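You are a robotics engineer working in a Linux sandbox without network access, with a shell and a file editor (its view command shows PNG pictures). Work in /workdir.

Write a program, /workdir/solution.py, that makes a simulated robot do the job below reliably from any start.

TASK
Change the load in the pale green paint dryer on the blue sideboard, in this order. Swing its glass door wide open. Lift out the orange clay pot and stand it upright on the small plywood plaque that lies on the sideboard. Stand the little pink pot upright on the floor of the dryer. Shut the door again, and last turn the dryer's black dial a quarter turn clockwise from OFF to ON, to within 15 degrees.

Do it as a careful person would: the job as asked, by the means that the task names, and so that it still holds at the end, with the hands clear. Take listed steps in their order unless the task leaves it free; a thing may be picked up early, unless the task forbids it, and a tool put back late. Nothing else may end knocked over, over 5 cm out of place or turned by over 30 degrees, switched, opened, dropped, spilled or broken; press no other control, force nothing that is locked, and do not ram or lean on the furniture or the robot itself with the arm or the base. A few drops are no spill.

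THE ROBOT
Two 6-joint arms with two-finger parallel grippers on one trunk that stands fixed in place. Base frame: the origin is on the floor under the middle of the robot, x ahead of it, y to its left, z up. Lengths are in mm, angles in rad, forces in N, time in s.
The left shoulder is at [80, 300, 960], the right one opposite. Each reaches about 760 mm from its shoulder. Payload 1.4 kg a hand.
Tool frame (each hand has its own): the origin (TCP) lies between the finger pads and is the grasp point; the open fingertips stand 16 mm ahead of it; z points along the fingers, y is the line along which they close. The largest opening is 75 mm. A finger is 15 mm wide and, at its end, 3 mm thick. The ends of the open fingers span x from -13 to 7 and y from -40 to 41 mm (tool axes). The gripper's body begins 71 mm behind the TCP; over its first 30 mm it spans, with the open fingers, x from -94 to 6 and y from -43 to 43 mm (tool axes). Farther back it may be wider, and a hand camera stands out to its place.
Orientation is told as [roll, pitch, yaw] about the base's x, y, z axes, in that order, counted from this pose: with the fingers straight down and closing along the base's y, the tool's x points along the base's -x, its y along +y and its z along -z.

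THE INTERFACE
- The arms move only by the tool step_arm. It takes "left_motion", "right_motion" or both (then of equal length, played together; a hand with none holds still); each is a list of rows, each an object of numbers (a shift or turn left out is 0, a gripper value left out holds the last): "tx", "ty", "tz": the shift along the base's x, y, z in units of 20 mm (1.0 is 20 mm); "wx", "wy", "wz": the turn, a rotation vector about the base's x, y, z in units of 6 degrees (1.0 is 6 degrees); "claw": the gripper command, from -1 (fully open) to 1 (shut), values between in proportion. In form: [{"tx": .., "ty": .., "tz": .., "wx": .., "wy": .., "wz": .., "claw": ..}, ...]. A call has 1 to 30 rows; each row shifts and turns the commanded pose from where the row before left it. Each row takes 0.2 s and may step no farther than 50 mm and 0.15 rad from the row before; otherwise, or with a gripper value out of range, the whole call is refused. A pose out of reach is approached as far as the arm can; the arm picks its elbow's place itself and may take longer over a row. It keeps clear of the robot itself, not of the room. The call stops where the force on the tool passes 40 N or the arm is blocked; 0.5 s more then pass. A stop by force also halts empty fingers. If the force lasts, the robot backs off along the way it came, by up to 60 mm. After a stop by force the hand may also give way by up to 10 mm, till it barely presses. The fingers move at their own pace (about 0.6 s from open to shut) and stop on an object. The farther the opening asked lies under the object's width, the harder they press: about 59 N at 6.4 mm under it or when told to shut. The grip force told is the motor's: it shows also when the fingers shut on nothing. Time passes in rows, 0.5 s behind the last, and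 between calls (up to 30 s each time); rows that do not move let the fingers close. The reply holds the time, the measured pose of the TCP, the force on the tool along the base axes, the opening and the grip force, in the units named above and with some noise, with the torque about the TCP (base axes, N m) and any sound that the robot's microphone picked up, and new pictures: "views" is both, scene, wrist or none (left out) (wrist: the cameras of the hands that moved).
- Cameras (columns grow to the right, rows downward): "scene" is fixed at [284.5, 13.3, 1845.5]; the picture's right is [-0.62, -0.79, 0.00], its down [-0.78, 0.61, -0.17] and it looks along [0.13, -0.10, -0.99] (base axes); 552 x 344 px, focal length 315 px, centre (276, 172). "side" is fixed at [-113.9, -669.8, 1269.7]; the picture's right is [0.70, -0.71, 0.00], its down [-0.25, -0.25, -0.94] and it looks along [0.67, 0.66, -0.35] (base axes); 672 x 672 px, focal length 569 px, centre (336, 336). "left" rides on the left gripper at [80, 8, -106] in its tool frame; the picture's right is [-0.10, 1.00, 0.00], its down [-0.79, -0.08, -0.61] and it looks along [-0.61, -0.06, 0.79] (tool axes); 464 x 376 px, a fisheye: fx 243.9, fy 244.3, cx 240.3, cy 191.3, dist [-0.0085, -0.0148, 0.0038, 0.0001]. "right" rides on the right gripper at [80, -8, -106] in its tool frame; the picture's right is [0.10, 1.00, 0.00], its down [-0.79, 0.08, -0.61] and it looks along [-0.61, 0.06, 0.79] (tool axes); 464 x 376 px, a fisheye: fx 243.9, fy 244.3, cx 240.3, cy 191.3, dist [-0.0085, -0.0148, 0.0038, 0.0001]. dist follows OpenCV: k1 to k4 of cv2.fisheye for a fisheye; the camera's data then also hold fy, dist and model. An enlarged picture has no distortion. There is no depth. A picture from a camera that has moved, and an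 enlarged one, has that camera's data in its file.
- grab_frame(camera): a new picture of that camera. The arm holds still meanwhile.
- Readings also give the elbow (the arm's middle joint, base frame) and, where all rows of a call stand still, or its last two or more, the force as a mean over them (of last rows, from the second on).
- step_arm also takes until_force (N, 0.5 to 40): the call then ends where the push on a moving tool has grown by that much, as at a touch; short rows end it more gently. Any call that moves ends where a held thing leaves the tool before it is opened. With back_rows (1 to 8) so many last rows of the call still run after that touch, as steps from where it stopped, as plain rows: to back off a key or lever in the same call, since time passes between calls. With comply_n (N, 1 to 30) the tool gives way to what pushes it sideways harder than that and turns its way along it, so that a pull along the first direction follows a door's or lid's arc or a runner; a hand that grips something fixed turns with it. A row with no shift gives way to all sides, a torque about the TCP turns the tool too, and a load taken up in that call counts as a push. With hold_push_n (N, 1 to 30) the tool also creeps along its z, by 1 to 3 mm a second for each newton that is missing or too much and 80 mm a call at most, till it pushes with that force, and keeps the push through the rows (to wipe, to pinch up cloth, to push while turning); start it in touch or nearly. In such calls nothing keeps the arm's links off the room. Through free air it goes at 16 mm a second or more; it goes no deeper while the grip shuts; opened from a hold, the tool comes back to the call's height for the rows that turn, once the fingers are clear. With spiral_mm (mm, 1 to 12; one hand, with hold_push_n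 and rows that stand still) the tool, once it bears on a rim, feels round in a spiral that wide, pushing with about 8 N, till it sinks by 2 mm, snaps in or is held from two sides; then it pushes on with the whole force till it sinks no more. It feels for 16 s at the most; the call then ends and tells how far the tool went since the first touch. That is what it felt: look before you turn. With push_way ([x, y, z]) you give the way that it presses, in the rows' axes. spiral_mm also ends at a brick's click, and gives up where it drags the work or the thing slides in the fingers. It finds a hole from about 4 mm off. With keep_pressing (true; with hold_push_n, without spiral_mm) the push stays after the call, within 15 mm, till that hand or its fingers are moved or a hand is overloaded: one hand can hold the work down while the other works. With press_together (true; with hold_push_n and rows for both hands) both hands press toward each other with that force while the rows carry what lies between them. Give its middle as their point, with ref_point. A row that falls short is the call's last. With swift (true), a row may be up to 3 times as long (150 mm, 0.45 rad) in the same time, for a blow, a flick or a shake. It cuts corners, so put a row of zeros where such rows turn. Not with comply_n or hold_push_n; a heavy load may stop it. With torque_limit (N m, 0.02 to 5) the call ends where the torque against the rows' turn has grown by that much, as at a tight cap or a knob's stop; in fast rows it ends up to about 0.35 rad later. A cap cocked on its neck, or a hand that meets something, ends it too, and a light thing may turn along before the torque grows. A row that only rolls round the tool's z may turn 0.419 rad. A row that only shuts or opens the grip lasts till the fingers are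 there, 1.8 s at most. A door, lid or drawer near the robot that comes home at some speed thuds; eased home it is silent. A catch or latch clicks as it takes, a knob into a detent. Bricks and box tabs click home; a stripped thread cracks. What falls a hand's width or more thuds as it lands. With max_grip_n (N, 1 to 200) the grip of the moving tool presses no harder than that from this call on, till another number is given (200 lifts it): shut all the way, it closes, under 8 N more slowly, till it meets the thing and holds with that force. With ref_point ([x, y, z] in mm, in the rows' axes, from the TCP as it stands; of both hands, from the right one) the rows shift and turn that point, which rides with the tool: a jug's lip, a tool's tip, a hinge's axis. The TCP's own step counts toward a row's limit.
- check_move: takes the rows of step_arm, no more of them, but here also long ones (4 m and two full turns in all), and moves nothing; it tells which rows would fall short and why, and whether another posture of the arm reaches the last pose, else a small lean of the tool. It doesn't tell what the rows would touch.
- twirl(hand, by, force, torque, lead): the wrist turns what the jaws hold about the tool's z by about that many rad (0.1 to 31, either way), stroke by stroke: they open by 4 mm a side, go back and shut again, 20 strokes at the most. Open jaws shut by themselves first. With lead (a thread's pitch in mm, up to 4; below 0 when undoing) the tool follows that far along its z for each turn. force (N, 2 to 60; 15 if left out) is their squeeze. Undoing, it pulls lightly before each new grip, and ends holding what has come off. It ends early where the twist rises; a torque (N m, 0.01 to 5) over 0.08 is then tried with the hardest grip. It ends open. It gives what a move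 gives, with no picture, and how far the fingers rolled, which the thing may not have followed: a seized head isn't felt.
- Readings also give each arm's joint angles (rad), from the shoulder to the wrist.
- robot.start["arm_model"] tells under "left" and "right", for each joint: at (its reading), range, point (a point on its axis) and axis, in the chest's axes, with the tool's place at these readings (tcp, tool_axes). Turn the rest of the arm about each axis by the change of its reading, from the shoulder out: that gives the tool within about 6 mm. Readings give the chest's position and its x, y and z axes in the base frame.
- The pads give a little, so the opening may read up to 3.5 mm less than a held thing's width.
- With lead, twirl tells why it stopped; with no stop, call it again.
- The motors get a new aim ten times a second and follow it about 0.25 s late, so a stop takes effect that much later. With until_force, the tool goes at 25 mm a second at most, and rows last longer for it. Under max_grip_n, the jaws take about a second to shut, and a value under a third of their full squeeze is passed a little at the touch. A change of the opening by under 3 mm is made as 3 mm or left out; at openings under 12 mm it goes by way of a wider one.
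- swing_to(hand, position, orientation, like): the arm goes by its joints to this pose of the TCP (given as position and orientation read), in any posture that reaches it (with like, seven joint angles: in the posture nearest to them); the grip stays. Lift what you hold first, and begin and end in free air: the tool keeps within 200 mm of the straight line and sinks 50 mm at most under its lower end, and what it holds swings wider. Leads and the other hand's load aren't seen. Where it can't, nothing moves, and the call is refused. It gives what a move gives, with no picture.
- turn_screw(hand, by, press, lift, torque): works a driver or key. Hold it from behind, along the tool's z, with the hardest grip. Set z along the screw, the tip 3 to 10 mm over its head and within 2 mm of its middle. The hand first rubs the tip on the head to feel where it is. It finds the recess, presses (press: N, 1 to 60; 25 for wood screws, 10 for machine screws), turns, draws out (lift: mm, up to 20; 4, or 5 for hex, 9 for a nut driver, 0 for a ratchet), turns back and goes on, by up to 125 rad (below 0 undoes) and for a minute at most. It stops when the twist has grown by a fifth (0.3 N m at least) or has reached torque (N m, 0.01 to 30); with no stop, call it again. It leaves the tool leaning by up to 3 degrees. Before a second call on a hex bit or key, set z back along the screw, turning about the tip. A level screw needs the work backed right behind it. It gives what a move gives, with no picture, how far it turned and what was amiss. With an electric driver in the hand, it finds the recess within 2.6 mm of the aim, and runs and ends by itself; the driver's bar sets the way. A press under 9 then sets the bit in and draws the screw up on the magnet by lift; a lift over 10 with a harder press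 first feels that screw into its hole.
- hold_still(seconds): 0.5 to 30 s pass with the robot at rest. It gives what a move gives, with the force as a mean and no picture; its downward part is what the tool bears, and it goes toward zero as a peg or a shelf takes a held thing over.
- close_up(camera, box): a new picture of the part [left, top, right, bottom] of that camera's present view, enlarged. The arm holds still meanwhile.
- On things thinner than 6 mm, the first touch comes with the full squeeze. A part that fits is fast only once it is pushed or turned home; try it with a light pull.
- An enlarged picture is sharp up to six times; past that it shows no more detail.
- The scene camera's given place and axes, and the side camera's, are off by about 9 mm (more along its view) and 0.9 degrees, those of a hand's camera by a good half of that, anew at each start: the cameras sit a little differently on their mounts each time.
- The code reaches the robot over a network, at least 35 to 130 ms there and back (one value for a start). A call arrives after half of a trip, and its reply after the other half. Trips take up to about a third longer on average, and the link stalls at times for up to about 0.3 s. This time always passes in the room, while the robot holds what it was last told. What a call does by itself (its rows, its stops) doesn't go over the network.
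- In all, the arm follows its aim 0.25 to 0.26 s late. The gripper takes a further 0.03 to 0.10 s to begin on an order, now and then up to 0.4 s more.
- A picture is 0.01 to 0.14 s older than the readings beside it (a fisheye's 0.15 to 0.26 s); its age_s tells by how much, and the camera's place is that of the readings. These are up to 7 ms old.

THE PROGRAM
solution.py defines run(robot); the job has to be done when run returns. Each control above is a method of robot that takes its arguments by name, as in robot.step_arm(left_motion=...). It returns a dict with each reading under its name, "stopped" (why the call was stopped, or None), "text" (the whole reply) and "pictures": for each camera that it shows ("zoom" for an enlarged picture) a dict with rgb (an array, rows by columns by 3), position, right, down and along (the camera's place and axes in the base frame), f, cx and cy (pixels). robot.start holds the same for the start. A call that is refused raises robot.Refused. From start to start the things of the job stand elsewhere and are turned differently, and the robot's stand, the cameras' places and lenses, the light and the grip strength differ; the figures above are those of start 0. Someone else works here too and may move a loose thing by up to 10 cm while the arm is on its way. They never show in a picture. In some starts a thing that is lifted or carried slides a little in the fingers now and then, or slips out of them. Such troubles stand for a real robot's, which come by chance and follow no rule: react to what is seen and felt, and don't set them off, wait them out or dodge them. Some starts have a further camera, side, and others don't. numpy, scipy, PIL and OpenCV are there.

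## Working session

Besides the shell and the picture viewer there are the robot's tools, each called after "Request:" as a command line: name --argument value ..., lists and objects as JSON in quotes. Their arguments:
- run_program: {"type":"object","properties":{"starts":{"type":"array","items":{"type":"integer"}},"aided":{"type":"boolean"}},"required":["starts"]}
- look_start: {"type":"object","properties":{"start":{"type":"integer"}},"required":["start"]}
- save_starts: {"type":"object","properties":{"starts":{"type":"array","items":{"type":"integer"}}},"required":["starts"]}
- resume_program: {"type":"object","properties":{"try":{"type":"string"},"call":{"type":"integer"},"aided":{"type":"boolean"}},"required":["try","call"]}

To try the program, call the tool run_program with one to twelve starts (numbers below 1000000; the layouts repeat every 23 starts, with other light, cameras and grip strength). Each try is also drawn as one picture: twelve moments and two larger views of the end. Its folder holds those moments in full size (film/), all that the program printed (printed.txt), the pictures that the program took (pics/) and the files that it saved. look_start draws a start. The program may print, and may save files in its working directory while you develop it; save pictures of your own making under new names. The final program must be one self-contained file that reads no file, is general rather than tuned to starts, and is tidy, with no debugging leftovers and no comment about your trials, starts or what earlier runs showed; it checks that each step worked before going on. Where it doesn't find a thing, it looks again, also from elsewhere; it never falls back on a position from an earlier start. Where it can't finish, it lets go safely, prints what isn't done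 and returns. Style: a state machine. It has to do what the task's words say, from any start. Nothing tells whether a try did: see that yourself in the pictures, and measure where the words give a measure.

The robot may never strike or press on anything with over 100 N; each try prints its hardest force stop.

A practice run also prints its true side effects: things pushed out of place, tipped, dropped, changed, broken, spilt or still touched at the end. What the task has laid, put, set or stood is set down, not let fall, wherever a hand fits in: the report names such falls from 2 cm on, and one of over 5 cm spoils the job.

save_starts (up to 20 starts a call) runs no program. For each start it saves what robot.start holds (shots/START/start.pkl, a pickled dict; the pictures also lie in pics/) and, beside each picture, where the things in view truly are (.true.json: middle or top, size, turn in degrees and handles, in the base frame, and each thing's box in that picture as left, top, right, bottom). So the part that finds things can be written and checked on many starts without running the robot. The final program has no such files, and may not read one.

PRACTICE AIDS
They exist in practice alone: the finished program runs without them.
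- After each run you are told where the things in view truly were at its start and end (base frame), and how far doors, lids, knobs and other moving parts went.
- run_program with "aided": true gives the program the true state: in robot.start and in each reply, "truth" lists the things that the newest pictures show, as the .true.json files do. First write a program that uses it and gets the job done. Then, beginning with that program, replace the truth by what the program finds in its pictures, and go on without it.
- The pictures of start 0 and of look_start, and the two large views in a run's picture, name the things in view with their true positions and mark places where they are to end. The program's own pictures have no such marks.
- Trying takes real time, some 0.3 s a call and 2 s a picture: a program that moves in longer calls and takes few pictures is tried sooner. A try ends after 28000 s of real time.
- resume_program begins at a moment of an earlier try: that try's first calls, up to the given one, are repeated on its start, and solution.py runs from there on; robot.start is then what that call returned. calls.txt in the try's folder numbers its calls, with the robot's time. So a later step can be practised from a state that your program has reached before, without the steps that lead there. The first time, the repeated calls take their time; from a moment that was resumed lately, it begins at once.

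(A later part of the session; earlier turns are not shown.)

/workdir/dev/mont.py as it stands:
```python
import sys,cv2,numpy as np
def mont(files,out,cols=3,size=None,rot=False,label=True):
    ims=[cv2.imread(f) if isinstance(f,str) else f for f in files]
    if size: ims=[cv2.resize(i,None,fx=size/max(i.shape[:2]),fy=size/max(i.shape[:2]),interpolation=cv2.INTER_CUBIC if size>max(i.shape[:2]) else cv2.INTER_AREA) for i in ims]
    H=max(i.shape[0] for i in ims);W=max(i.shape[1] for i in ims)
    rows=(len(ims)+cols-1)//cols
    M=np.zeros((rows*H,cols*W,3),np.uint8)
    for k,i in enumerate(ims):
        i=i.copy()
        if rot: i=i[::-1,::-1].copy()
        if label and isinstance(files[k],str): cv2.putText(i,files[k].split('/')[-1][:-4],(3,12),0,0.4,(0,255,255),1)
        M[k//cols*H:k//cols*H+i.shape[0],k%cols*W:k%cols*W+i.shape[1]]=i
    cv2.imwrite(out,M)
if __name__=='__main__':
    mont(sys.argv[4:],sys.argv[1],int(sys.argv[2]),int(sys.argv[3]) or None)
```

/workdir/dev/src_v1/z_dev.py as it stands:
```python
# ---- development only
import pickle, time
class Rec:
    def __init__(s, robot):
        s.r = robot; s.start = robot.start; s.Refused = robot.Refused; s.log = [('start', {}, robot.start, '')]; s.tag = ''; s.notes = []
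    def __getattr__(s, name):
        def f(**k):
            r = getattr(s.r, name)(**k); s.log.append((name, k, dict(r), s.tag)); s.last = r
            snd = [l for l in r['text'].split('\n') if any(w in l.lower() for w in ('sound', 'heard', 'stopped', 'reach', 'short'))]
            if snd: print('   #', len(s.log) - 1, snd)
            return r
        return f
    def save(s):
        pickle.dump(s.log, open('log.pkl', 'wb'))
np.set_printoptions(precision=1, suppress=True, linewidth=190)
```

```bash
cd /workdir; cat src/d_things.py src/e_arm.py
```

```text
# ---------------------------------------------------------------- the loose things

def scan(picture, view, thing, places, yaws):
    """The places and yaws at which a thing's colour best fills its shape and stays out of its surroundings."""
    tint = picture.tinted(*thing.tint).astype(np.float32) * picture.free
    inside, outside = thing.probes()
    poses = np.array([view @ frame(place, turn(Z * yaw)) for place, yaw in zip(places, yaws)])
    pixels = picture.project(np.vstack([inside, outside]) @ poses[:, :3, :3].transpose(0, 2, 1) + poses[:, None, :3, 3])
    hits, seen = sample(tint, pixels), sample(picture.free, pixels)
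    k = len(inside)
    score = hits[:, :k].sum(1) / (.8 * seen[:, :k].sum(1) + .2 * k) - hits[:, k:].sum(1) / (seen[:, k:].sum(1) + 1)
    best = []
    while score.max() > .3 and len(best) < 3:
        best.append((places[score.argmax()], yaws[score.argmax()]))
        score[np.linalg.norm(places - best[-1][0], axis=1) < 50] = 0
    return best


def tinted_places(picture, view, thing, places, height):
    columns, rows = picture.project(apply(view, places + Z * height)).T
    mask = ndimage.binary_dilation(picture.tinted(*thing.tint) & (picture.free > 0), iterations=2)
    return places[ndimage.map_coordinates(mask, [rows, columns], order=0)]


def convincing(fit, share):
    return fit.seen.mean() > .35 and fit.found.sum() > share * fit.seen.sum()


def best_place(fits, share):
    fits = [fit for fit in fits if convincing(fit, share)]
    return max(fits, key=lambda fit: fit.found.sum()).state[:3] if fits else None


class Pot:
    """A flower pot: a cone under a straight rim band. Its frame stands in the middle of its foot."""

    def __init__(self, name, sizes, tint, colour):
        self.name, self.tint, self.colour = name, tint, np.array(colour)
        self.foot, self.neck, self.radius, self.band, self.height = sizes
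        self.opening = min(75, 2 * self.radius + 14)
        self.place, self.known = None, False

    def hull(self):
        ring = np.array([[np.cos(a), np.sin(a), 0] for a in np.arange(0, 2 * np.pi, np.pi / 8)])
        return np.vstack([ring * self.foot, ring * (self.foot + self.neck) / 2 + Z * self.band / 2,
                          ring * self.radius + Z * self.band, ring * self.radius + Z * self.height])

    def grip(self, pitch, rise, roll):
        """The pot's pose in the frame of a tool that takes it at this pitch, so much higher and so far rolled."""
        dip = 16 * np.sin(np.radians(pitch)) + 7 * np.cos(np.radians(pitch))
        return inverse(aim(Z * (dip + self.height / 4 + rise), 0, pitch) @ upright([0, 0, 0], roll))

    def probes(self):
        """Points that show inside and outside the pot when it is seen along x."""
        levels = [(self.foot, .1), ((self.foot + self.neck) / 2, .4), (self.radius, .87)]
        inside = [[0, k * (radius - 3), z * self.height] for radius, z in levels for k in (-1, -.5, 0, .5, 1)]
        outside = [[0, k * (radius + 6), z * self.height] for radius, z in levels for k in (-1, 1)]
        return (np.array(inside + [[3 - self.foot, 0, 2], [0, 0, self.height - 3]]),
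                np.array(outside + [[-self.foot - 4, 0, -4], [self.radius, 0, self.height + 12]]))

    def edges(self, eye):
        """The samples of the silhouette, for an eye in the pot's frame."""
        bearing, distance = np.arctan2(eye[1], eye[0]), max(np.hypot(*eye[:2]), 2 * self.radius)

        def out(angle):
            return np.array([np.cos(bearing + angle), np.sin(bearing + angle), 0])
        rows = []
        for sign in (-1, 1):
            way = out(sign * np.arccos(min(.95, (self.foot + (self.neck - self.foot) * eye[2] / self.band) / distance)))
            top = max(4, .9 * self.band - self.radius * .45 * max(0, eye[2] - self.band) / distance)
            rows.append(edge(way * self.foot, way * np.interp(top, [0, self.band], [self.foot, self.neck]) + Z * top, -way, self.colour, 3))
            way = out(sign * np.arccos(self.radius / distance))
            rows.append(edge(way * self.radius + Z * self.band, way * self.radius + Z * self.height, -way, self.colour, 3))
        for angle in np.linspace(-1.05, 1.05, 13):
            for radius, z, far, inward in ((self.foot, 0, eye[2] < 0, Z), (self.radius, self.height, eye[2] > self.height, -Z)):
                way = out(angle + np.pi * far)
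                rows.append(np.r_[way * radius + Z * z, np.cross(Z, way), inward, self.colour])
        return np.vstack(rows)

    def fit(self, picture, view, spread):
        """Fit the pot's shift and lean from the frame in which it is expected."""
        def poses(state):
            return [view @ frame(state[:3], turn([*state[3:], 0]))]
        matcher = Matcher(picture, poses, lambda state: [self.edges(inverse(poses(state)[0])[:3, 3])], [.1, .1, .1, 1e-3, 1e-3], .65)
        return matcher.fit(np.zeros(5), np.diag(np.square(spread)), 1.)

    def find(self, picture, view, places):
        """Where the pot stands upright on or near one of the places, or None."""
        places = tinted_places(picture, view, self, places, self.height / 2)
        if not len(places):
            return None
        rays, fits = places - inverse(view)[:3, 3], []
        for place, _ in scan(picture, view, self, places, np.arctan2(rays[:, 1], rays[:, 0])):
            fits.append(self.fit(picture, view @ frame(place), [8, 8, 1.5, .01, .01]))
            fits[-1].state[:3] += place
        return best_place(fits, .62)

    def in_hand(self, picture, mount, held):
        """The pot's pose in the tool's frame, found near the one it had; None where it doesn't show there."""
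        fit = self.fit(picture, inverse(mount) @ held, [4, 1.5, 5, .03, .08])
        return held @ frame(fit.state[:3], turn([*fit.state[3:], 0])) if convincing(fit, .7) else None


class Plaque:
    """The plywood plaque: a board with one pointed end. Its frame lies in the middle of its top."""
    name, tint, colour, radius, height = 'plaque', (46, 20, .14, .62), np.array([.7, .3, -.8]), 48, 6
    CORNERS = np.array([[-43, -30, 0], [37, -30, 0], [49, 0, 0], [37, 30, 0], [-43, 30, 0]], float)

    def __init__(self):
        self.place, self.known = None, False

    def probes(self):
        rim = np.vstack([np.linspace(a, b, 3, endpoint=False) for a, b in zip(self.CORNERS, np.roll(self.CORNERS, -1, 0))])
        return np.vstack([rim * .85, rim[::3] * .4]), rim * 1.35 - Z * 4

    def edges(self, eye):
        rows = []
        for start, end in zip(self.CORNERS, np.roll(self.CORNERS, -1, 0)):
            inward = np.cross(Z, end - start) / np.linalg.norm(end - start)
            drop = Z * self.height * ((eye - start) @ inward < 0)
            rows.append(edge(start - drop, end - drop, inward, self.colour, 5))
        return np.vstack(rows)

    def find(self, picture, view, places):
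        """Where the middle of the plaque's top is, on or near one of the places, or None."""
        rays = inverse(view)[:3, 3] - places
        places = tinted_places(picture, view, self, places[rays[:, 2] > .2 * np.linalg.norm(rays, axis=1)], 0)
        if not len(places):
            return None
        places = places[np.linspace(0, len(places) - 1, min(len(places), 800)).astype(int)]
        yaws = np.arange(0, 2 * np.pi, np.pi / 12)

        def poses(state):
            return [view @ frame(state[:3], turn(Z * state[3]))]
        matcher = Matcher(picture, poses, lambda state: [self.edges(inverse(poses(state)[0])[:3, 3])], [.1, .1, .1, 1e-3], .3)
        guesses = scan(picture, view, self, np.repeat(places, len(yaws), 0), np.tile(yaws, len(places)))
        return best_place([matcher.fit(np.r_[place, yaw + flip], np.diag(np.square([8, 8, 1, .2])), 1.)
                           for place, yaw in guesses for flip in (0, np.pi)], .6)


def clay_pot():
    return Pot('orange pot', (18.6, 29, 33, 42, 56.4), (24, 13, .58, 1), [.9, -1.1, -.1])


def pink_pot():
    return Pot('pink pot', (13.6, 21.2, 23.9, 30, 40.4), (345, 24, .22, .72), [1, -1.4, .4])


# ---------------------------------------------------------------- the arms

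def blend(start, end, pace):
    """The poses of a straight way, at most pace mm and a matching turn apart."""
    step = gap(start, end)
    count = int(max(np.linalg.norm(step[:3]) / pace, np.linalg.norm(step[3:]) / min(.1, pace / 200))) + 1
    return [moved(start, step * (k + 1) / count) for k in range(count)]


def through(corners, pace):
    return [pose for start, end in zip(corners, corners[1:]) if np.abs(end - start).max() > 1e-6 for pose in blend(start, end, pace)]


def shifted(pose, shift):
    return frame(shift) @ pose


def backed(pose, distance, rise=0):
    """A tool pose drawn back level by so many mm, and raised."""
    ahead = pose[:3, 2] * [1, 1, 0]
    return shifted(pose, Z * rise - distance * ahead / np.linalg.norm(ahead))


def upright(place, yaw):
    return frame(place, turn(Z * np.radians(yaw)))


def heading(pose):
    return np.degrees(np.arctan2(pose[1, 0], pose[0, 0]))


def apart(one, other):
    """The level distance between two places."""
    return np.linalg.norm(np.subtract(one, other)[..., :2], axis=-1)


class Arm:
    """Moves one tool to true poses in the site frame, leading each joint by the slack of its friction."""
    SLACK = np.array([.003, .011, .007, .006, .003, .004])

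    def __init__(self, robot, side, belief):
        self.robot, self.side, self.belief, self.chain = robot, side, belief, belief.chains[side]
        self.sign = 1 if side == 'left' else -1
        self.reading = Reading(robot.start, side)
        self.command, self.goal = self.reading.pose, self.reading.joints
        self.slack, self.rising = np.array([-self.SLACK, self.SLACK]), np.zeros(6, int)
        self.stopped, self.parked = None, False
        self.pot = self.held = None

    @property
    def pose(self):
        return self.belief.tool(self.side, self.reading)

    def bearing(self, place):
        """The yaw, in degrees, at which the arm points straight at a place."""
        way = place - apply(inverse(self.belief.site()) @ self.chain.chest, self.chain.points[0])
        return np.degrees(np.arctan2(way[1], way[0]))

    def course(self, poses):
        """The joints' readings for some poses in turn; None if one is out of reach."""
        joints, site, offsets = [self.reading.joints], self.belief.site(), self.belief.state[Belief.OFFSETS[self.side]]
        for pose in poses:
            joints.append(self.chain.solve(site @ pose, joints[-1], offsets))
            if joints[-1] is None:
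                return None
        return joints

    def reaches(self, poses):
        return self.course(poses) is not None

    def call(self, rows, views='none', **options):
        reply = self.robot.step_arm(**{self.side + '_motion': rows}, views=views, **options)
        self.reading = Reading(reply, self.side)
        self.stopped = reply['stopped'] or next((key for key in reply if 'out of reach' in key), None)
        if self.stopped:
            self.command = self.reading.pose
        return reply

    def drive(self, commands):
        """Send poses as the readings count them."""
        rows, self.parked = [], False
        for command in through([self.command, *commands], 45):
            step = gap(self.command, command)
            rows.append(dict(zip(('tx', 'ty', 'tz', 'wx', 'wy', 'wz'), np.r_[step[:3] / 20, np.degrees(step[3:]) / 6].tolist())))
            self.command = command
        rows.append({})
        for first in range(0, len(rows), 30):
            self.call(rows[first:first + 30])
            if self.stopped:
                raise Trouble(f'the {self.side} hand was stopped: {self.stopped}')

    def follow(self, poses):
        joints, commands = self.course(poses), []
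        if joints is None:
            raise Trouble(f'the {self.side} hand cannot reach {poses[-1][:3, 3].round()}')
        for before, self.goal in zip(joints, joints[1:]):
            self.rising = np.where(np.abs(self.goal - before) > .001, self.goal > before, self.rising)
            commands.append(self.chain.forward(self.goal + self.slack[self.rising, range(6)]))
        self.drive(commands)

    def move(self, pose, pace):
        self.follow(blend(self.pose, pose, pace))

    def learn(self):
        """Correct the slack by how far the joints fell short of a slow move through free air."""
        self.slack[self.rising, range(6)] += .7 * (self.goal - self.reading.joints)
        self.slack = self.slack.clip(np.outer([-3.5, -1], self.SLACK), np.outer([1, 3.5], self.SLACK))

    def reach(self, pose, pace=10, tolerance=1.8, by=()):
        for k in range(4):
            self.follow(through([self.pose, *(() if k else by), pose], pace))
            self.learn()
            if np.linalg.norm(gap(self.pose, pose)[:3]) < tolerance:
                return

    def open(self, width=75):
        if abs(self.reading.width - width) > 2:
            self.call([{'claw': 1 - width / 37.5}, {}, {}, {}])

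    def close(self, force):
        self.call([{'claw': 1}, {}, {}, {}, {}], max_grip_n=force)
        return self.reading.width

    def picture(self):
        return Picture(self.call([{}], views='wrist'), self.side)
```

```bash
cd /workdir; cat src/f_plan.py
```

```text
# ---------------------------------------------------------------- keeping clear

def shell(*sections):
    """Points on the surface of a body through rectangular sections, each given as z, two x and two y."""
    points = []
    for near, far in zip(sections, sections[1:]):
        cuts = np.linspace(near, far, int(abs(near[0] - far[0]) / 15) + 2)
        for k, (z, *sides) in enumerate(cuts):
            xs, ys = np.meshgrid(*(np.linspace(a, b, int(abs(b - a) / 16) + 2) for a, b in (sides[:2], sides[2:])))
            outer = np.isin(xs, sides[:2]) | np.isin(ys, sides[2:]) | (k == 0)
            points.append(np.c_[xs[outer], ys[outer], np.full(outer.sum(), z)])
    return np.vstack(points)


def hand(width):
    """Points on a gripper, its wrist and its camera, in the tool's frame."""
    finger = shell((16, -6, 7, 0, 3), (-20, -42, 8, 0, 14), (-54, -96, 8, 0, 26), (-66, -96, 8, 0, 28)) + Y * width / 2
    camera = [[85 + 14 * np.cos(a), y, -113 + 14 * np.sin(a)] for a in np.arange(0, 2 * np.pi, np.pi / 4) for y in (-21, 0, 21)]
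    return np.vstack([finger, finger * [1, -1, 1], camera, np.linspace([0, 0, -122], [75, 0, -112], 6),
                      shell((-70, -94, 8, -44, 44), (-105, -90, 8, -44, 44)), shell((-105, -65, -12, -28, 28), (-143, -65, -12, -28, 28)),
                      shell((-143, -142, -12, -35, 35), (-215, -142, -12, -35, 35))])


def strain(clearances, ease):
    """The cost of passing obstacles at these distances; it fades over some times the ease."""
    return 2000 * np.exp(-clearances / ease).sum(-1)


Grasp = namedtuple('Grasp', 'cost pose held approach')


class Room:
    """Chooses grasps and ways that keep a hand and its load clear of what stands about."""
    LEVEL = (0, 0), (22, 4), (45, 12), (62, 30), (78, 55)
    STEEP = (0, 0), (12, 16), (30, 34), (48, 48), (68, 62)
    TOO_TIGHT = 400

    def __init__(self, belief, pots, plaque):
        self.belief, self.pots, self.plaque = belief, pots, plaque

    def obstacles(self, ignored):
        """Each one's frame, its box and the radius by which that is widened sideways."""
        front, back, end = self.belief.state[[Belief.FRONT, Belief.BACK, Belief.END]]
        boxes = [np.array([[front, -1000, -400], [back, end, 0]]), KNOB]
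        for axis, side in ((0, 1), (1, 0), (1, 1), (2, 0), (2, 1)):
            boxes.append(BODY.copy())
            boxes[-1][1 - side, axis] = CAVITY[side, axis]
        found = [(np.eye(4), box, 0) for box in boxes] + [(swung(self.belief.door), box, 0) for box in (DOOR, HANDLE)]
        for thing in (*self.pots, self.plaque):
            if thing.place is not None and thing is not ignored:
                foot = thing.place * [1, 1, thing is not self.plaque]
                found.append((frame(foot), np.outer([0, thing.height], Z), thing.radius))
        return found

    def clearances(self, poses, points, ignored=None):
        """How far points that ride on each of the poses stay from each obstacle."""
        poses, points, columns = np.array(poses), np.c_[points, np.ones(len(points))].T.astype(np.float32), []
        for pose, box, radius in self.obstacles(ignored):
            local = (frame(-box.mean(0)) @ inverse(pose) @ poses)[:, :3].astype(np.float32) @ points
            x, y, z = np.square((np.abs(local) - np.float32(np.ptp(box, axis=0)[:, None] / 2)).clip(0)).transpose(1, 0, 2)
            level = np.square((np.sqrt(x + y) - radius).clip(0)) if radius else x + y
            columns.append(np.sqrt((level + z).min(1)))
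        return np.stack(columns, 1)

    def ground(self, thing, near=None, radius=0):
        """The places at which a thing may stand, all of them or those near one."""
        front, back, end = self.belief.state[[Belief.FRONT, Belief.BACK, Belief.END]]
        xs, ys = np.meshgrid(np.arange(front, back, 5), np.arange(-720, end, 5))
        places = np.c_[xs.ravel(), ys.ravel(), np.zeros(xs.size)]
        inside, covered = (((places > box[0]) & (places < box[1]))[:, :2].all(1) for box in (CAVITY, BODY))
        places[inside, 2] = FLOOR
        places = places[inside | ~covered]
        if thing is self.plaque:
            places = places[places[:, 2] == 0] + Z * thing.height
        elif self.plaque.place is not None:
            places[apart(places, self.plaque.place) < 35, 2] = self.plaque.height
        return places if near is None else places[apart(places, near) < radius]

    def grasp(self, arm, pot, held, places, approach):
        """The best upright pose of a pot, on one of the places, that an open hand reaches and leaves freely."""
        options = [(rank, turned, upright(place, arm.bearing(place) + turned))
                   for rank, place in enumerate(places) for turned in range(-48, 49, 6)]
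        ways = [[backed(pose @ inverse(held), *step) for step in ((0, 8), *approach)] for _, _, pose in options]
        gaps = self.clearances(np.concatenate(ways), hand(pot.opening), pot).reshape(len(ways), len(ways[0]), -1).min(1)
        costs = strain(gaps, 2.5) + [6 * rank + (turned / 9) ** 2 for rank, turned, _ in options]
        for k in np.argsort(costs):
            if costs[k] < self.TOO_TIGHT and arm.reaches([shifted(ways[k][0], 8 * X), *ways[k]]):
                return Grasp(costs[k], options[k][2], held, approach)
        return None

    def transfer(self, arm, pot, places):
        """The best grasp of a pot that lets the arm set it on one of the places, or None."""
        options = []
        for rise, roll, approach, extra in ((0, 0, self.LEVEL, 0), (7, 0, self.LEVEL, 80), (0, 0, self.STEEP, 80),
                                            *((7, roll, self.STEEP, 60 + 8 * abs(roll)) for roll in (9, -9, 16, -16))):
            if any(option.cost < 2.2 * extra for option in options):
                break
            for pitch in (27, 32, 37, 42, 49, 57, 67):
                take = self.grasp(arm, pot, pot.grip(pitch, rise, roll), [pot.place], approach)
                put = take and self.grasp(arm, pot, take.held, places, self.LEVEL)
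                if put:
                    options.append(take._replace(cost=take.cost + put.cost + extra + ((pitch - 38) / 4) ** 2))
        return min(options, key=lambda option: option.cost, default=None)

    def carriage(self, arm, goal):
        """The tool's poses on the lowest clear way that takes the held pot to just over an upright pose."""
        start, tool = arm.pose @ arm.held, inverse(arm.held)
        points = np.vstack([apply(tool, hand(arm.reading.width)), arm.pot.hull()])
        heights = np.array([12, 18, 26, 29, 33, 42, 54, 68, 82])
        (x0, y0), (x1, y1), options = start[:2, 3], goal[:2, 3], []
        for lane in [None] + [-78, -66, -45, -15, 20] * int(abs(y1 - y0) > 40):
            corners = np.array([[x0, y0], [x1, y1]] if lane is None else [[x0, y0], [lane, y0], [lane, y1], [x1, y1]])
            track = np.vstack([np.linspace(a, b, int(apart(a, b) / 12) + 1, endpoint=False) for a, b in zip(corners, corners[1:])] + [[x1, y1]])
            strides = np.r_[0, apart(track[1:], track[:-1])]
            progress = np.r_[0, np.cumsum(np.abs(np.diff(track, axis=0)) @ [.2, 1] + 1e-6)]
            yaws = np.interp(progress, progress[[0, -1]], [heading(start), heading(goal)])
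            poses = np.array([[upright([*place, height], yaw) for height in heights] for place, yaw in zip(track, yaws)])
            costs = strain(self.clearances(np.concatenate(poses), points, arm.pot), 2).reshape(len(track), -1) + heights
            chosen = range(len(track)), ndimage.maximum_filter1d(costs.argmin(1), 3)
            if costs[chosen][2:].max(initial=0) < self.TOO_TIGHT:
                options.append((costs[chosen] @ strides, [pose @ tool for pose in poses[chosen]]))
        for _, way in sorted(options, key=lambda option: option[0]):
            if arm.reaches(way):
                return way
        raise Trouble(f'there is no clear way for the {arm.pot.name}')

    def passage(self, arm, goal):
        """The poses of the best way of an empty hand to a pose: straight, or back, up, over and down."""
        start, points, options = arm.pose, hand(arm.reading.width), []
        for out, into, height in product((0, 55), (0, 55), (0, 120, 200, 290)):
            ends = [backed(start, out), backed(goal, into)]
            tops = [shifted(pose, Z * max(0, height - pose[2, 3])) for pose in ends]
            corners = [start, ends[0], *tops, ends[1], goal]
            way = [start] + through(corners, 18)
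            gaps = self.clearances(way, points)
            if (gaps >= np.minimum(3, gaps[0] - 1)).all():
                options.append((len(way) + strain(gaps, 4).sum(), corners))
        for _, corners in sorted(options, key=lambda option: option[0]):
            way = through(corners, 22)
            if arm.reaches(way):
                return way
        raise Trouble(f'there is no clear way for the {arm.side} hand')
```

```bash
cd /workdir; cat src/g_job.py; cat src/z_dev.py
```

```text
# ---------------------------------------------------------------- the job

def on_handle(angle):
    """The tool's pose when it holds the handle of a door that is open by so many degrees."""
    return aim(apply(swung(angle), GRIP), -15 - .28 * angle, 18)


class Job:
    """The state machine: each state looks, does or checks one step, and returns the state that follows."""
    STEPS = ['open the door', 'stand the orange pot on the plaque', 'stand the pink pot in the dryer', 'shut the door', 'turn the dial']
    WIDE = 106
    INSIDE = [[x, y, FLOOR] for x in (56, 46) for y in (5, -12, 22)]
    STAGE = [[x, y, 0] for x in (-54, -64) for y in (-20, -50, 10)]
    SURVEY = [([330, 220, 1000], 18, 16), ([300, 260, 1040], 10, 8), ([330, 170, 1040], 28, 20), ([290, 300, 1000], 0, 20)]
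    LOOKOUTS = [('right', [-130, -310, 190], 0, 50), ('right', [-150, -450, 150], -10, 50), ('left', [-120, 10, 110], -12, 33),
                ('right', [-160, -220, 130], 5, 50), ('right', [-200, -90, 150], 15, 50), ('left', [-210, 30, 270], -15, 60),
                ('right', [-190, -560, 170], -25, 50), ('right', [-50, -330, 150], 10, 40)]

    def __init__(self, robot):
        self.robot, self.belief = robot, Belief(robot.start)
        self.arms = {side: Arm(robot, side, self.belief) for side in ('left', 'right')}
        self.left, self.right = self.arms.values()
        self.clay, self.pink, self.plaque = clay_pot(), pink_pot(), Plaque()
        self.room = Room(self.belief, [self.clay, self.pink], self.plaque)
        self.active, self.matched, self.done = None, False, 0

    def run(self):
        state, troubles = self.survey, 0
        for _ in range(60):
            try:
                state = state()
            except (Trouble, self.robot.Refused) as trouble:
                print('Trouble:', trouble)
                troubles += 1
                self.let_go()
            if state is None or troubles > 8:
                break
        self.withdraw()
        print('Not done: ' + ', '.join(self.STEPS[self.done:]) if self.STEPS[self.done:] else 'The job is done.')

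    # ------------------------------------------------------------ states

    def survey(self):
        """Each hand finds its own fingertips and the dryer."""
        for arm in self.arms.values():
            calibrated = False
            for k, (place, yaw, pitch) in enumerate(self.SURVEY):
                arm.drive(blend(arm.command, aim(np.multiply(place, [1, arm.sign, 1]), -yaw * arm.sign, pitch), 30))
                picture = arm.picture()
                calibrated = calibrated or self.belief.calibrate(picture)
                if (calibrated or k > 1) and self.belief.acquire(picture):
                    break
            else:
                raise Trouble(f'the {arm.side} hand does not see the dryer')
        return self.open_door

    def open_door(self):
        self.seek(self.pink, self.plaque)
        self.swing(self.WIDE)
        if self.belief.door < 95:
            raise Trouble('the door is not wide open')
        self.done = 1
        return self.unload

    def unload(self):
        self.seek(self.clay, self.plaque)
        if apart(self.clay.place, self.plaque.place) < 13:
            self.done = 2
            return self.load
        self.shift(self.clay, lambda: [self.plaque.place])
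        return self.unload

    def load(self):
        self.seek(self.pink)
        if apart(self.pink.place, [65, 5, 0]) < 33:
            self.done = 3
            return self.shut_door
        self.shift(self.pink, lambda: self.INSIDE)
        return self.load

    def shut_door(self):
        self.swing(-2)
        if self.belief.door > 2.5:
            raise Trouble('the door is not shut')
        self.done = 4
        return self.switch_on

    def switch_on(self):
        arm = self.right
        front = aim(DIAL - 85 * X, 0, 20)
        self.travel(arm, front, 35)
        angle = self.belief.dial(self.look(arm, must_match=True))
        if angle is None:
            arm.reach(backed(front, -25, 12))
            angle = self.belief.dial(self.look(arm, must_match=True))
        if angle is None:
            raise Trouble("the dial's mark does not show")
        if angle > 81:
            self.done = 5
            return None
        self.twist(arm, angle)
        return self.switch_on

    # ------------------------------------------------------------ looking

    def bodies(self, ignored=None):
        poses = {pot: frame(pot.place) for pot in self.room.pots if pot.known}
        poses.update({arm.pot: arm.pose @ arm.held for arm in self.arms.values() if arm.pot})
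        return [apply(pose, pot.hull()) for pot, pose in poses.items() if pot is not ignored]

    def look(self, arm, must_match=False):
        picture = arm.picture()
        self.matched = self.belief.observe(picture, self.bodies())
        if must_match and not self.matched:
            raise Trouble('the dryer does not show where it was expected')
        return picture

    def sight(self, thing, picture, near=None, radius=0):
        """Find a thing in a picture, anywhere or near a place; tells whether it shows."""
        view = inverse(self.belief.camera(picture))
        place = thing.find(picture.without(self.bodies(thing), view, 3), view, self.room.ground(thing, near, radius))
        if place is not None:
            thing.place, thing.known = place, True
        return place is not None

    def resight(self, thing, picture):
        """Find a thing again where it was or near there, if the picture covers that place."""
        pixels = picture.project(apply(inverse(self.belief.camera(picture)), thing.place + thing.probes()[0]))
        if sample(picture.free, pixels[None]).mean() < .5:
            return False
        return self.sight(thing, picture, thing.place, 20) or self.sight(thing, picture, thing.place, 130)

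    def lookouts(self, thing):
        """The arms and poses from which to look for a thing, the most promising first."""
        spot = thing.place if thing.place is not None else np.array([0, 0 if thing is self.clay else -320, 0])
        found = [(self.arms[side], aim(*pose)) for side, *pose in sorted(self.LOOKOUTS, key=lambda lookout: abs(lookout[1][1] - spot[1]))]
        if thing.place is not None and spot[2] < FLOOR - 3:
            found.insert(0, (self.active, backed(aim(spot, self.active.bearing(spot), 48), 100, 120)))
        return [(arm, pose) for arm, pose in found if arm.reaches([pose]) and self.room.clearances([pose], hand(75)).min() > 15]

    def seek(self, *things):
        """Look from one place after another for those of the things whose place is not known."""
        for thing in things:
            for arm, pose in [] if thing.known else self.lookouts(thing):
                self.travel(arm, pose)
                picture = self.look(arm)
                for other in things:
                    if not other.known:
                        self.sight(other, picture)
                if thing.known:
                    break
            if not thing.known:
                raise Trouble(f'the {thing.name} is not to be found')

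    def lose(self, thing, why):
        thing.known = False
        raise Trouble(f'the {thing.name} {why}')

    # ------------------------------------------------------------ moving

    def park(self, arm):
        if not arm.parked:
            arm.follow(self.room.passage(arm, inverse(self.belief.site()) @ aim([320, 300 * arm.sign, 1080], 0, 35)))
            arm.parked = True

    def travel(self, arm, pose, width=75):
        """Bring an empty hand to a pose, with the other one out of the way."""
        self.park(self.right if arm is self.left else self.left)
        self.active = arm
        if np.linalg.norm(gap(arm.pose, pose)[:3]) > 8:
            arm.follow(self.room.passage(arm, pose))
        arm.open(width)

    def swing(self, goal):
        """Take the door by its handle and swing it to an angle."""
        arm = self.left
        self.travel(arm, backed(on_handle(self.belief.door), 90, 25), 45)
        self.look(arm, must_match=True)
        arm.reach(backed(on_handle(self.belief.door), 40), tolerance=5)
        self.look(arm, must_match=True)
        start = self.belief.door
        arm.reach(on_handle(start), tolerance=2.5)
        if not 6 < arm.close(20) < 15:
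            raise Trouble("the fingers missed the door's handle")
        angles = np.r_[-2:10:1, 10:self.WIDE + 1:3]
        angles = angles[angles > start] if goal > start else angles[angles < start][::-1]
        try:
            arm.follow([on_handle(angle) for angle in [*angles, goal]])
        finally:
            self.belief.expect_door(min(range(111), key=lambda angle: apart(apply(swung(angle), GRIP), arm.pose[:3, 3])), 3)
        arm.open(45)
        arm.move(backed(arm.pose, 55), 10)
        self.look(arm, must_match=True)

    def twist(self, arm, angle):
        """Take the dial by its ridge and turn it from this angle to its stop."""
        def turned(grasp, degrees):
            return about(DIAL, X * np.radians(degrees)) @ grasp
        angle = angle if angle > 10 else 0
        for yaw in (0, -5, -10, -15):
            grasp = aim(DIAL + [-25, 0, 3], yaw, 20)
            way = [turned(grasp, degrees) for degrees in np.linspace(angle, 93, 24)]
            out = [shifted(way[-1], -24 * X), shifted(turned(grasp, 45), -45 * X), aim(DIAL - 85 * X, 0, 20)]
            if arm.reaches([*way, turned(grasp, 98), shifted(out[0], -15 * X)]):
                break
        arm.reach(shifted(way[0], -28 * X), tolerance=3)
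        self.look(arm, must_match=True)
        arm.reach(way[0], 6, 1.5)
        if not 6 < arm.close(20) < 16:
            raise Trouble('the fingers missed the dial')
        arm.follow(way)
        arm.open(35)
        arm.follow(through([arm.pose, *out], 12))

    def shift(self, pot, goals):
        """Carry a pot to one of the goals, or else to where the other hand can take it over."""
        plans = []
        for targets, extra in ((goals, 0), (lambda: self.STAGE, 120 if apart(pot.place, self.STAGE[0]) > 35 else 1000)):
            for arm in sorted(self.arms.values(), key=lambda arm: abs(arm.bearing(pot.place))):
                grasp = None if any(cost < extra + 150 for cost, *_ in plans) else self.room.transfer(arm, pot, targets())
                if grasp:
                    plans.append((grasp.cost + extra, arm, grasp, targets))
        if not plans:
            self.lose(pot, 'cannot be reached')
        _, arm, grasp, targets = min(plans, key=lambda plan: plan[0])
        if self.take(arm, pot, grasp):
            self.bring(arm, targets)
            self.release(arm)

    def take(self, arm, pot, grasp):
        """Close in on a pot, looking at each stage, and grip it; gives up where it stands elsewhere by now."""
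        def stage(k):
            return backed(frame(pot.place, grasp.pose[:3, :3]) @ inverse(grasp.held), *grasp.approach[k])
        self.travel(arm, stage(4), pot.opening)
        for k, tolerance in ((2, 4), (0, 2)):
            if not self.resight(pot, self.look(arm)):
                self.lose(pot, 'is not where it stood')
            if apart(pot.place, grasp.pose[:3, 3]) > 12:
                return False
            arm.reach(stage(k), tolerance=tolerance, by=[stage(k + 1)])
        if abs(arm.close(15) - (2 * pot.radius - 2.5)) > 4:
            self.lose(pot, 'was missed by the fingers')
        arm.pot, arm.held = pot, inverse(arm.pose) @ frame(pot.place, grasp.pose[:3, :3])
        return True

    def inspect(self, arm):
        """See that a pot is still in the hand, and how it lies there."""
        pot, picture = arm.pot, self.look(arm)
        pot.place = (arm.pose @ arm.held)[:3, 3]
        if arm.reading.width < pot.radius:
            arm.pot = None
            self.lose(pot, 'slipped out of the fingers')
        held = pot.in_hand(picture, self.belief.mount(picture), arm.held)
        if held is not None:
            arm.held = moved(arm.held, gap(arm.held, held) * [1, 1, 1, 0, 1, 0])
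        return picture

    def bring(self, arm, goals):
        """Carry the held pot in short stretches, looking after each, and set it down on one of the goals."""
        pot, sure = arm.pot, False
        arm.reach(shifted(arm.pose, 8 * Z), 4, 4)
        for _ in range(14):
            picture = self.inspect(arm)
            for other in self.room.pots:
                if other is not pot and apart(other.place, pot.place) < 200:
                    self.resight(other, picture)
            if apart(goals()[0], self.plaque.place) < 1 and apart(pot.place, self.plaque.place) < 200:
                seen = self.resight(self.plaque, picture)
                if not seen and not sure and apart(pot.place, self.plaque.place) < 75:
                    seen = self.peek(arm)
                sure = apart(pot.place, self.plaque.place) < 75 and (seen or sure)
            put = self.room.grasp(arm, pot, arm.held, goals(), Room.LEVEL)
            if put is None:
                raise Trouble(f'the {pot.name} cannot be set down as it is held')
            if np.abs(gap(arm.pose @ arm.held, put.pose)[:3] / [4, 4, 24]).max() < 1:
                return self.lower(arm, put.pose[2, 3])
            way = self.room.carriage(arm, put.pose)
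            count = len(way) if len(way) < 9 else min(14, len(way) - 5)
            arm.follow(through([arm.pose, *way[:count]], 13))
            arm.learn()
        raise Trouble(f'the {pot.name} does not get to its place')

    def peek(self, arm):
        """Raise the hand with its load until its camera sees the plaque."""
        for _ in range(2):
            arm.move(shifted(arm.pose, 35 * Z), 10)
            if self.resight(self.plaque, self.inspect(arm)):
                return True
        self.lose(self.plaque, 'is not where it lay')

    def lower(self, arm, ground):
        foot = arm.pose @ arm.held
        goal = upright([*foot[:2, 3], ground - 2], heading(foot)) @ inverse(arm.held)
        for _ in range(3):
            arm.move(goal, 4)
            arm.learn()
            if (arm.pose @ arm.held)[2, 3] < ground + 1.5:
                break

    def release(self, arm):
        pot, arm.pot = arm.pot, None
        pot.place = (arm.pose @ arm.held)[:3, 3]
        arm.open(pot.opening)
        arm.follow(through([backed(arm.pose, *step) for step in Room.LEVEL], 10))
        picture = self.look(arm)
        if not self.resight(pot, picture):
            self.lose(pot, 'does not stand where it was set down')
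        if apart(pot.place, self.plaque.place) < 100:
            self.resight(self.plaque, picture)

    def let_go(self):
        """Set down what the working hand holds, and open it."""
        arm = self.active
        if arm is None:
            return
        try:
            if arm.pot:
                self.inspect(arm)
                self.lower(arm, self.room.ground(arm.pot, arm.pot.place, 60)[0, 2])
        except (Trouble, self.robot.Refused):
            pass
        arm.open(arm.pot.opening if arm.pot else max(45, arm.reading.width))
        arm.pot = None

    def withdraw(self):
        for arm in self.arms.values():
            try:
                if self.active:
                    self.park(arm)
            except (Trouble, self.robot.Refused):
                pass


def run(robot):
    Job(robot).run()


# ---- development only
import pickle, time
np.set_printoptions(precision=1, suppress=True, linewidth=190)
class Rec:
    def __init__(s, robot):
        s.r = robot; s.start = robot.start; s.Refused = robot.Refused; s.log = [('start', {}, robot.start, '')]; s.notes = []; s.T = {}; s.O = None; s.looks = []; s.last = robot.start
        s.take(robot.start)
        if s.T: s.O = np.array(s.T['dryer dial']['pivot']) + [0, 130, -80]
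    def take(s, r): s.T.update({t['name']: t for t in r.get('truth', [])})
    def true(s, name):
        t = s.T.get({'orange pot': 'spare clay pot', 'pink pot': 'painted mini pot', 'plaque': 'spare plaque'}[name])
        if not t: return None
        p = np.r_[np.array(t['centre'][:2]) - s.O[:2], t['foot_top_z'][name == 'plaque'] - 800]
        if name == 'plaque': y = np.radians(t['yaw']); p -= [3 * np.cos(y), 3 * np.sin(y), 0]
        return p
    def note(s, *a, show=False):
        t = ' '.join(str(x) for x in a); s.notes.append(f"[{len(s.log) - 1} {s.last['time_s']:.0f}s] {t}")
        if show: print(s.notes[-1])
    def __getattr__(s, name):
        def f(**k):
            r = getattr(s.r, name)(**k); s.log.append((name, k, dict(r), '')); s.last = r; s.take(r)
            snd = [l for l in r['text'].split('\n') if any(w in l.lower() for w in ('sound', 'heard', 'stopped', 'reach', 'short'))]
            if snd: s.note('#', snd, show='click' not in str(snd))
            return r
        return f
def run(robot):
    rec = Rec(robot); job = Job(rec)
    def wrap(cls, name, before=None, after=None):
        f = getattr(cls, name)
        def g(self, *a, **k):
            if before: before(self, *a, **k)
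            r = f(self, *a, **k)
            if after: after(self, r, *a, **k)
            return r
        setattr(cls, name, g)
    fits = []
    wrap(Matcher, 'fit', after=lambda m, r, *a, **k: fits.append(r))
    for n in ('survey', 'open_door', 'unload', 'load', 'shut_door', 'switch_on', 'let_go', 'withdraw'): wrap(Job, n, lambda j, n=n: rec.note('==', n))
    def looked(j, p, arm, **k):
        f = fits[-1]; rec.looks.append(dict(k=len(rec.log) - 1, side=arm.side, C=j.belief.camera(p), M=j.belief.mount(p), tool=arm.pose, state=j.belief.state.copy(), cover=j.belief.cover.copy(), bodies=j.bodies(), fit=tuple(f), T=dict(rec.T), O=rec.O, held=arm.held if arm.pot else None))
        rec.note('look', arm.side, j.matched, f.found.sum(), f.seen.sum(), arm.pose[:3, 3], 'w', arm.reading.width, 'F', arm.reading.force, 'door %.1f' % j.belief.door, rec.T.get('dryer door', {}).get('now'))
    wrap(Job, 'look', after=looked)
    def sighted(j, r, thing, p, near=None, radius=0):
        t = rec.true(thing.name); e = None if t is None or not r else thing.place - t
        rec.note('   sight', thing.name, radius, thing.place if r else None, 'true', t, 'err', e, show=e is not None and np.abs(e).max() > 7)
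    wrap(Job, 'sight', after=sighted)
    wrap(Job, 'take', lambda j, arm, pot, p: rec.note('take', arm.side, pot.name, pot.place, f'{p.cost:.0f}/y{heading(p.pose):.0f}/p{np.degrees(np.arcsin(-p.held[2,2])):.0f}/h{inverse(p.held)[2,3]:.0f}/r{np.degrees(np.arcsin(p.held[1,2])):.0f}/a{p.approach[1][1]}', show=True))
    def inspected(j, p, arm):
        P = arm.pose @ arm.held; t = rec.true(arm.pot.name)
        rec.note('   held', arm.held[:3, 3], 'at', P[:3, 3], 'lean', np.degrees(P[:2, 2]), 'true', t, rec.T.get('spare clay pot' if arm.pot is j.clay else 'painted mini pot', {}).get('tilt'))
    wrap(Job, 'inspect', after=inspected)
    wrap(Job, 'release', lambda j, arm: rec.note('release', (arm.pose @ arm.held)[:3, 3], arm.reading.force))
    wrap(Belief, 'dial', after=lambda b, r, p: rec.note('dial', r, rec.T.get('dryer dial', {}).get('now')))
    wrap(Arm, 'close', after=lambda a, r, f: rec.note('close', r))
    wrap(Arm, 'learn', lambda a: rec.note('      miss', gap(a.reading.pose, a.chain.forward(a.goal))[:3]))
    wrap(Trouble, '__init__', lambda t, why: rec.note('TROUBLE', why))
    try: job.run()
    finally:
        print('calls', len(rec.log), 'time', rec.last['time_s'])
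        pickle.dump(rec.log, open('log.pkl', 'wb')); pickle.dump(rec.looks, open('looks.pkl', 'wb')); open('notes.txt', 'w').write('\n'.join(rec.notes) + '\n')
```

```bash
cd /workdir; ls runs; cat dev/lib.py dev/data.py dev/t19.py dev/t16.py dev/t17.py
```

```text
003_start0
004_start0
005_start0
005_start1
005_start2
006_start0
006_start1
006_start10
006_start11
006_start2
006_start3
006_start4
006_start5
006_start6
006_start7
006_start8
006_start9
007_start0
008_start0
009_start0
009_start1
010_start0
010_start11
010_start5
011_start0
011_start1
011_start2
011_start3
011_start4
011_start5
012_start10
012_start12
012_start13
012_start14
012_start15
012_start16
012_start17
012_start18
012_start6
012_start7
012_start8
012_start9
import glob,pickle,sys,time,json
src=''.join(open(f).read() for f in sorted(glob.glob('/workdir/src/[a-y]_*.py')))
open('/workdir/dev/_all.py','w').write(src)
from _all import *
from mont import mont
np.set_printoptions(precision=1,suppress=True,linewidth=190)
def draw(pic,fits=None,s=1.5,text=''):
    im=pic.rgb[...,::-1].copy(); im[pic.free==0]=im[pic.free==0]*.7+[60,20,20]
    im=cv2.resize(im.clip(0,255).astype(np.uint8),None,fx=s,fy=s,interpolation=cv2.INTER_CUBIC)
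    for f in fits or [pic.fit]:
        for u,v,i in zip(f.pixels,f.seen,f.found):
            if v: cv2.circle(im,tuple(((u*s-.5)*16).astype(int)),16,(0,255,0) if i else (0,0,255),-1,cv2.LINE_AA,4)
    im=im[::-1,::-1].copy(); cv2.putText(im,text,(3,14),0,.5,(0,255,255),1); return im
from lib import *
NAMES={'orange pot':'spare clay pot','pink pot':'painted mini pot','plaque':'spare plaque'}
def true(a,name):
    t=a['T'].get(NAMES[name])
    if not t: return None
    p=np.r_[np.array(t['centre'][:2])-a['O'][:2],t['foot_top_z'][name=='plaque']-800]
    if name=='plaque': y=np.radians(t['yaw']); p-=[3*np.cos(y),3*np.sin(y),0]
    return p
def looks(*pats):
    for pat in pats:
        for d in sorted(glob.glob(f'../runs/{pat}/looks.pkl')):
            log=pickle.load(open(d.replace('looks','log'),'rb'))
            for a in pickle.load(open(d,'rb')):
                a['run']=d.split('/')[2]; a['r']=log[a['k']][2]; a['start']=log[0][2]; yield a
def pic(a):
    p=Picture(a['r'],a['side']); p.hide_gripper(a['M']); return p
def crop(p,fits,c,text,s=2,w=200,h=150):
    im=p.rgb[...,::-1].copy(); im=255*(im/255)**.6; im[p.free==0]=im[p.free==0]*.8+[40,10,10]
    im=cv2.resize(im.clip(0,255).astype(np.uint8),None,fx=s,fy=s,interpolation=cv2.INTER_CUBIC)
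    for f in fits:
        for u,v,i in zip(f.pixels,f.seen,f.found):
            if v: cv2.circle(im,tuple(((u*s-.5)*16).astype(int)),16,(0,255,0) if i else (0,0,255),-1,cv2.LINE_AA,4)
    im=cv2.getRectSubPix(im,(2*w,2*h),tuple(float(x) for x in c*s))[::-1,::-1].copy(); cv2.putText(im,text,(3,14),0,.45,(0,255,255),1); return im
FITS=[]
_f=Matcher.fit
def _g(self,*a,**k):
    r=_f(self,*a,**k); FITS.append(r); return r
Matcher.fit=_g
from data import *
which=sys.argv[1]; pats=sys.argv[2:]; ims=[]; rows=[]
for a in looks(*pats):
    class R: start=a['start']
    j=Job(R); j.belief.state=a['state']; th={'pink':j.pink,'clay':j.clay,'plaque':j.plaque}[which]
    tr=true(a,th.name)
    if tr is None: continue
    eye=a['C'][:3,3]; d=np.linalg.norm(tr-eye)
    if d>420 or (a['held'] is not None and apart(a['tool'][:3,3],tr)<20 and which!='plaque'): continue
    if which!='plaque' and tr[2]>15 and (a['state'][7]<90 or not -90<np.interp(0,[eye[0],tr[0]],[eye[1],tr[1]])-th.radius or eye[1]>110): continue
    if behind(eye,tr[None]+Z*10,BODY)[0] and tr[2]<15: continue
    p=pic(a); V=inverse(a['C']); bodies=[b for b in a['bodies'] if which=='plaque' or abs(np.ptp(b[:,2])-th.height)>7]
    p=p.without(bodies,V,3); px=p.project(apply(V,tr+th.probes()[0]))
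    vis=sample(p.free,px[None]).mean()
    if vis<.5: continue
    j.plaque.place=true(a,'plaque'); FITS.clear(); f=th.find(p,V,j.room.ground(th,tr,130))
    e=None if f is None else f-tr; best=max(FITS,key=lambda f:f.found.sum()) if FITS else None
    rows.append(np.r_[d,eye[2]-tr[2],vis,[np.nan]*3 if e is None else e])
    if e is None or np.abs(e).max()>5:
        t=f"{a['run'][:3]}_{a['run'][9:]} {a['k']} h{eye[2]-tr[2]:.0f} v{vis:.1f} {e}"+(f" {best.found.sum()}/{best.seen.sum()}" if best else '')
        ims.append(crop(p,[best] if best else [],px.mean(0),t,1.6,135,100))
D=np.array(rows); ok=~np.isnan(D[:,3]); E=np.abs(D[ok,3:]).max(1); print(which,len(D),'missed',(~ok).sum(),'>5:',(E>5).sum(),'>10:',(E>10).sum(),'mean',D[ok,3:].mean(0),'std',D[ok,3:].std(0))
if ims: mont(ims[::max(1,-(-len(ims)//30))],f'{which}.png',6)
from lib import *
import os
def setup(s):
    S=pickle.load(open(f'../shots/{s}/start.pkl','rb')); T={}
    for f in glob.glob(f'../shots/{s}/pics/*.true.json'):
        for t in json.load(open(f))['things']: T[t['name']]=t
    class R: start=S
    j=Job(R); O=np.array(T['dryer dial']['pivot'])+[0,130,-80]; j.belief.state[:3]=O; j.belief.state[4]=-104; j.belief.state[7]=105
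    j.clay.place=np.array([50,0,20.]); j.pink.place=np.r_[(T['painted mini pot']['centre']-O)[:2],0]; j.plaque.place=np.r_[(T['spare plaque']['centre']-O)[:2],6]
    return j,O
def show(p): return '-' if not p else f'{p.cost:.0f}/y{heading(p.pose):.0f}/p{np.degrees(np.arcsin(-p.held[2,2])):.0f}/h{inverse(p.held)[2,3]:.0f}/r{np.degrees(np.arcsin(p.held[1,2])):.0f}/a{p.approach[1][1]}'
if __name__=='__main__':
  for s in (0,1,2,5,11,12,20):
    j,O=setup(s); t=time.time(); r=j.room; L,R=j.left,j.right; Q=[j.plaque.place]
    out=[show(r.transfer(R,j.clay,Q)),show(r.transfer(L,j.clay,Q)),show(r.transfer(L,j.clay,j.STAGE))]
    j.clay.place=np.array(j.STAGE[0],float); out+=[show(r.transfer(R,j.clay,Q)),'|']; j.clay.place=j.plaque.place; P=j.pink.place
    out+=[show(r.transfer(R,j.pink,j.INSIDE)),show(r.transfer(L,j.pink,j.INSIDE)),show(r.transfer(R,j.pink,j.STAGE))]
    j.pink.place=np.array(j.STAGE[0],float); out+=[show(r.transfer(L,j.pink,j.INSIDE))]
    print(s,O[:2],P[:2],Q[0][:2],*out,f'{time.time()-t:.0f}s',flush=True)
from t16 import *
for s in (5,11):
    j,O=setup(s); r=j.room; R=j.right; j.clay.place=j.plaque.place; P=j.pink.place
    for roll in (0,9,16):
      for pitch in (33,37,40,48):
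        held=j.pink.grip(pitch,8,roll); row=[]
        for yaw in range(-3,50,7):
            way=[backed(upright(P,yaw)@inverse(held),*st) for st in Room.APPROACH]; g=r.clearances(way,hand(j.pink.opening),j.pink).min(0)
            row.append(f"{'*' if R.reaches([shifted(way[0],8*X)]+way) else ' '}{g[0]:2.0f}/{g[1:7].min():2.0f}/{min(99,g[9]):2.0f}")
        print(s,roll,pitch,*row)
```

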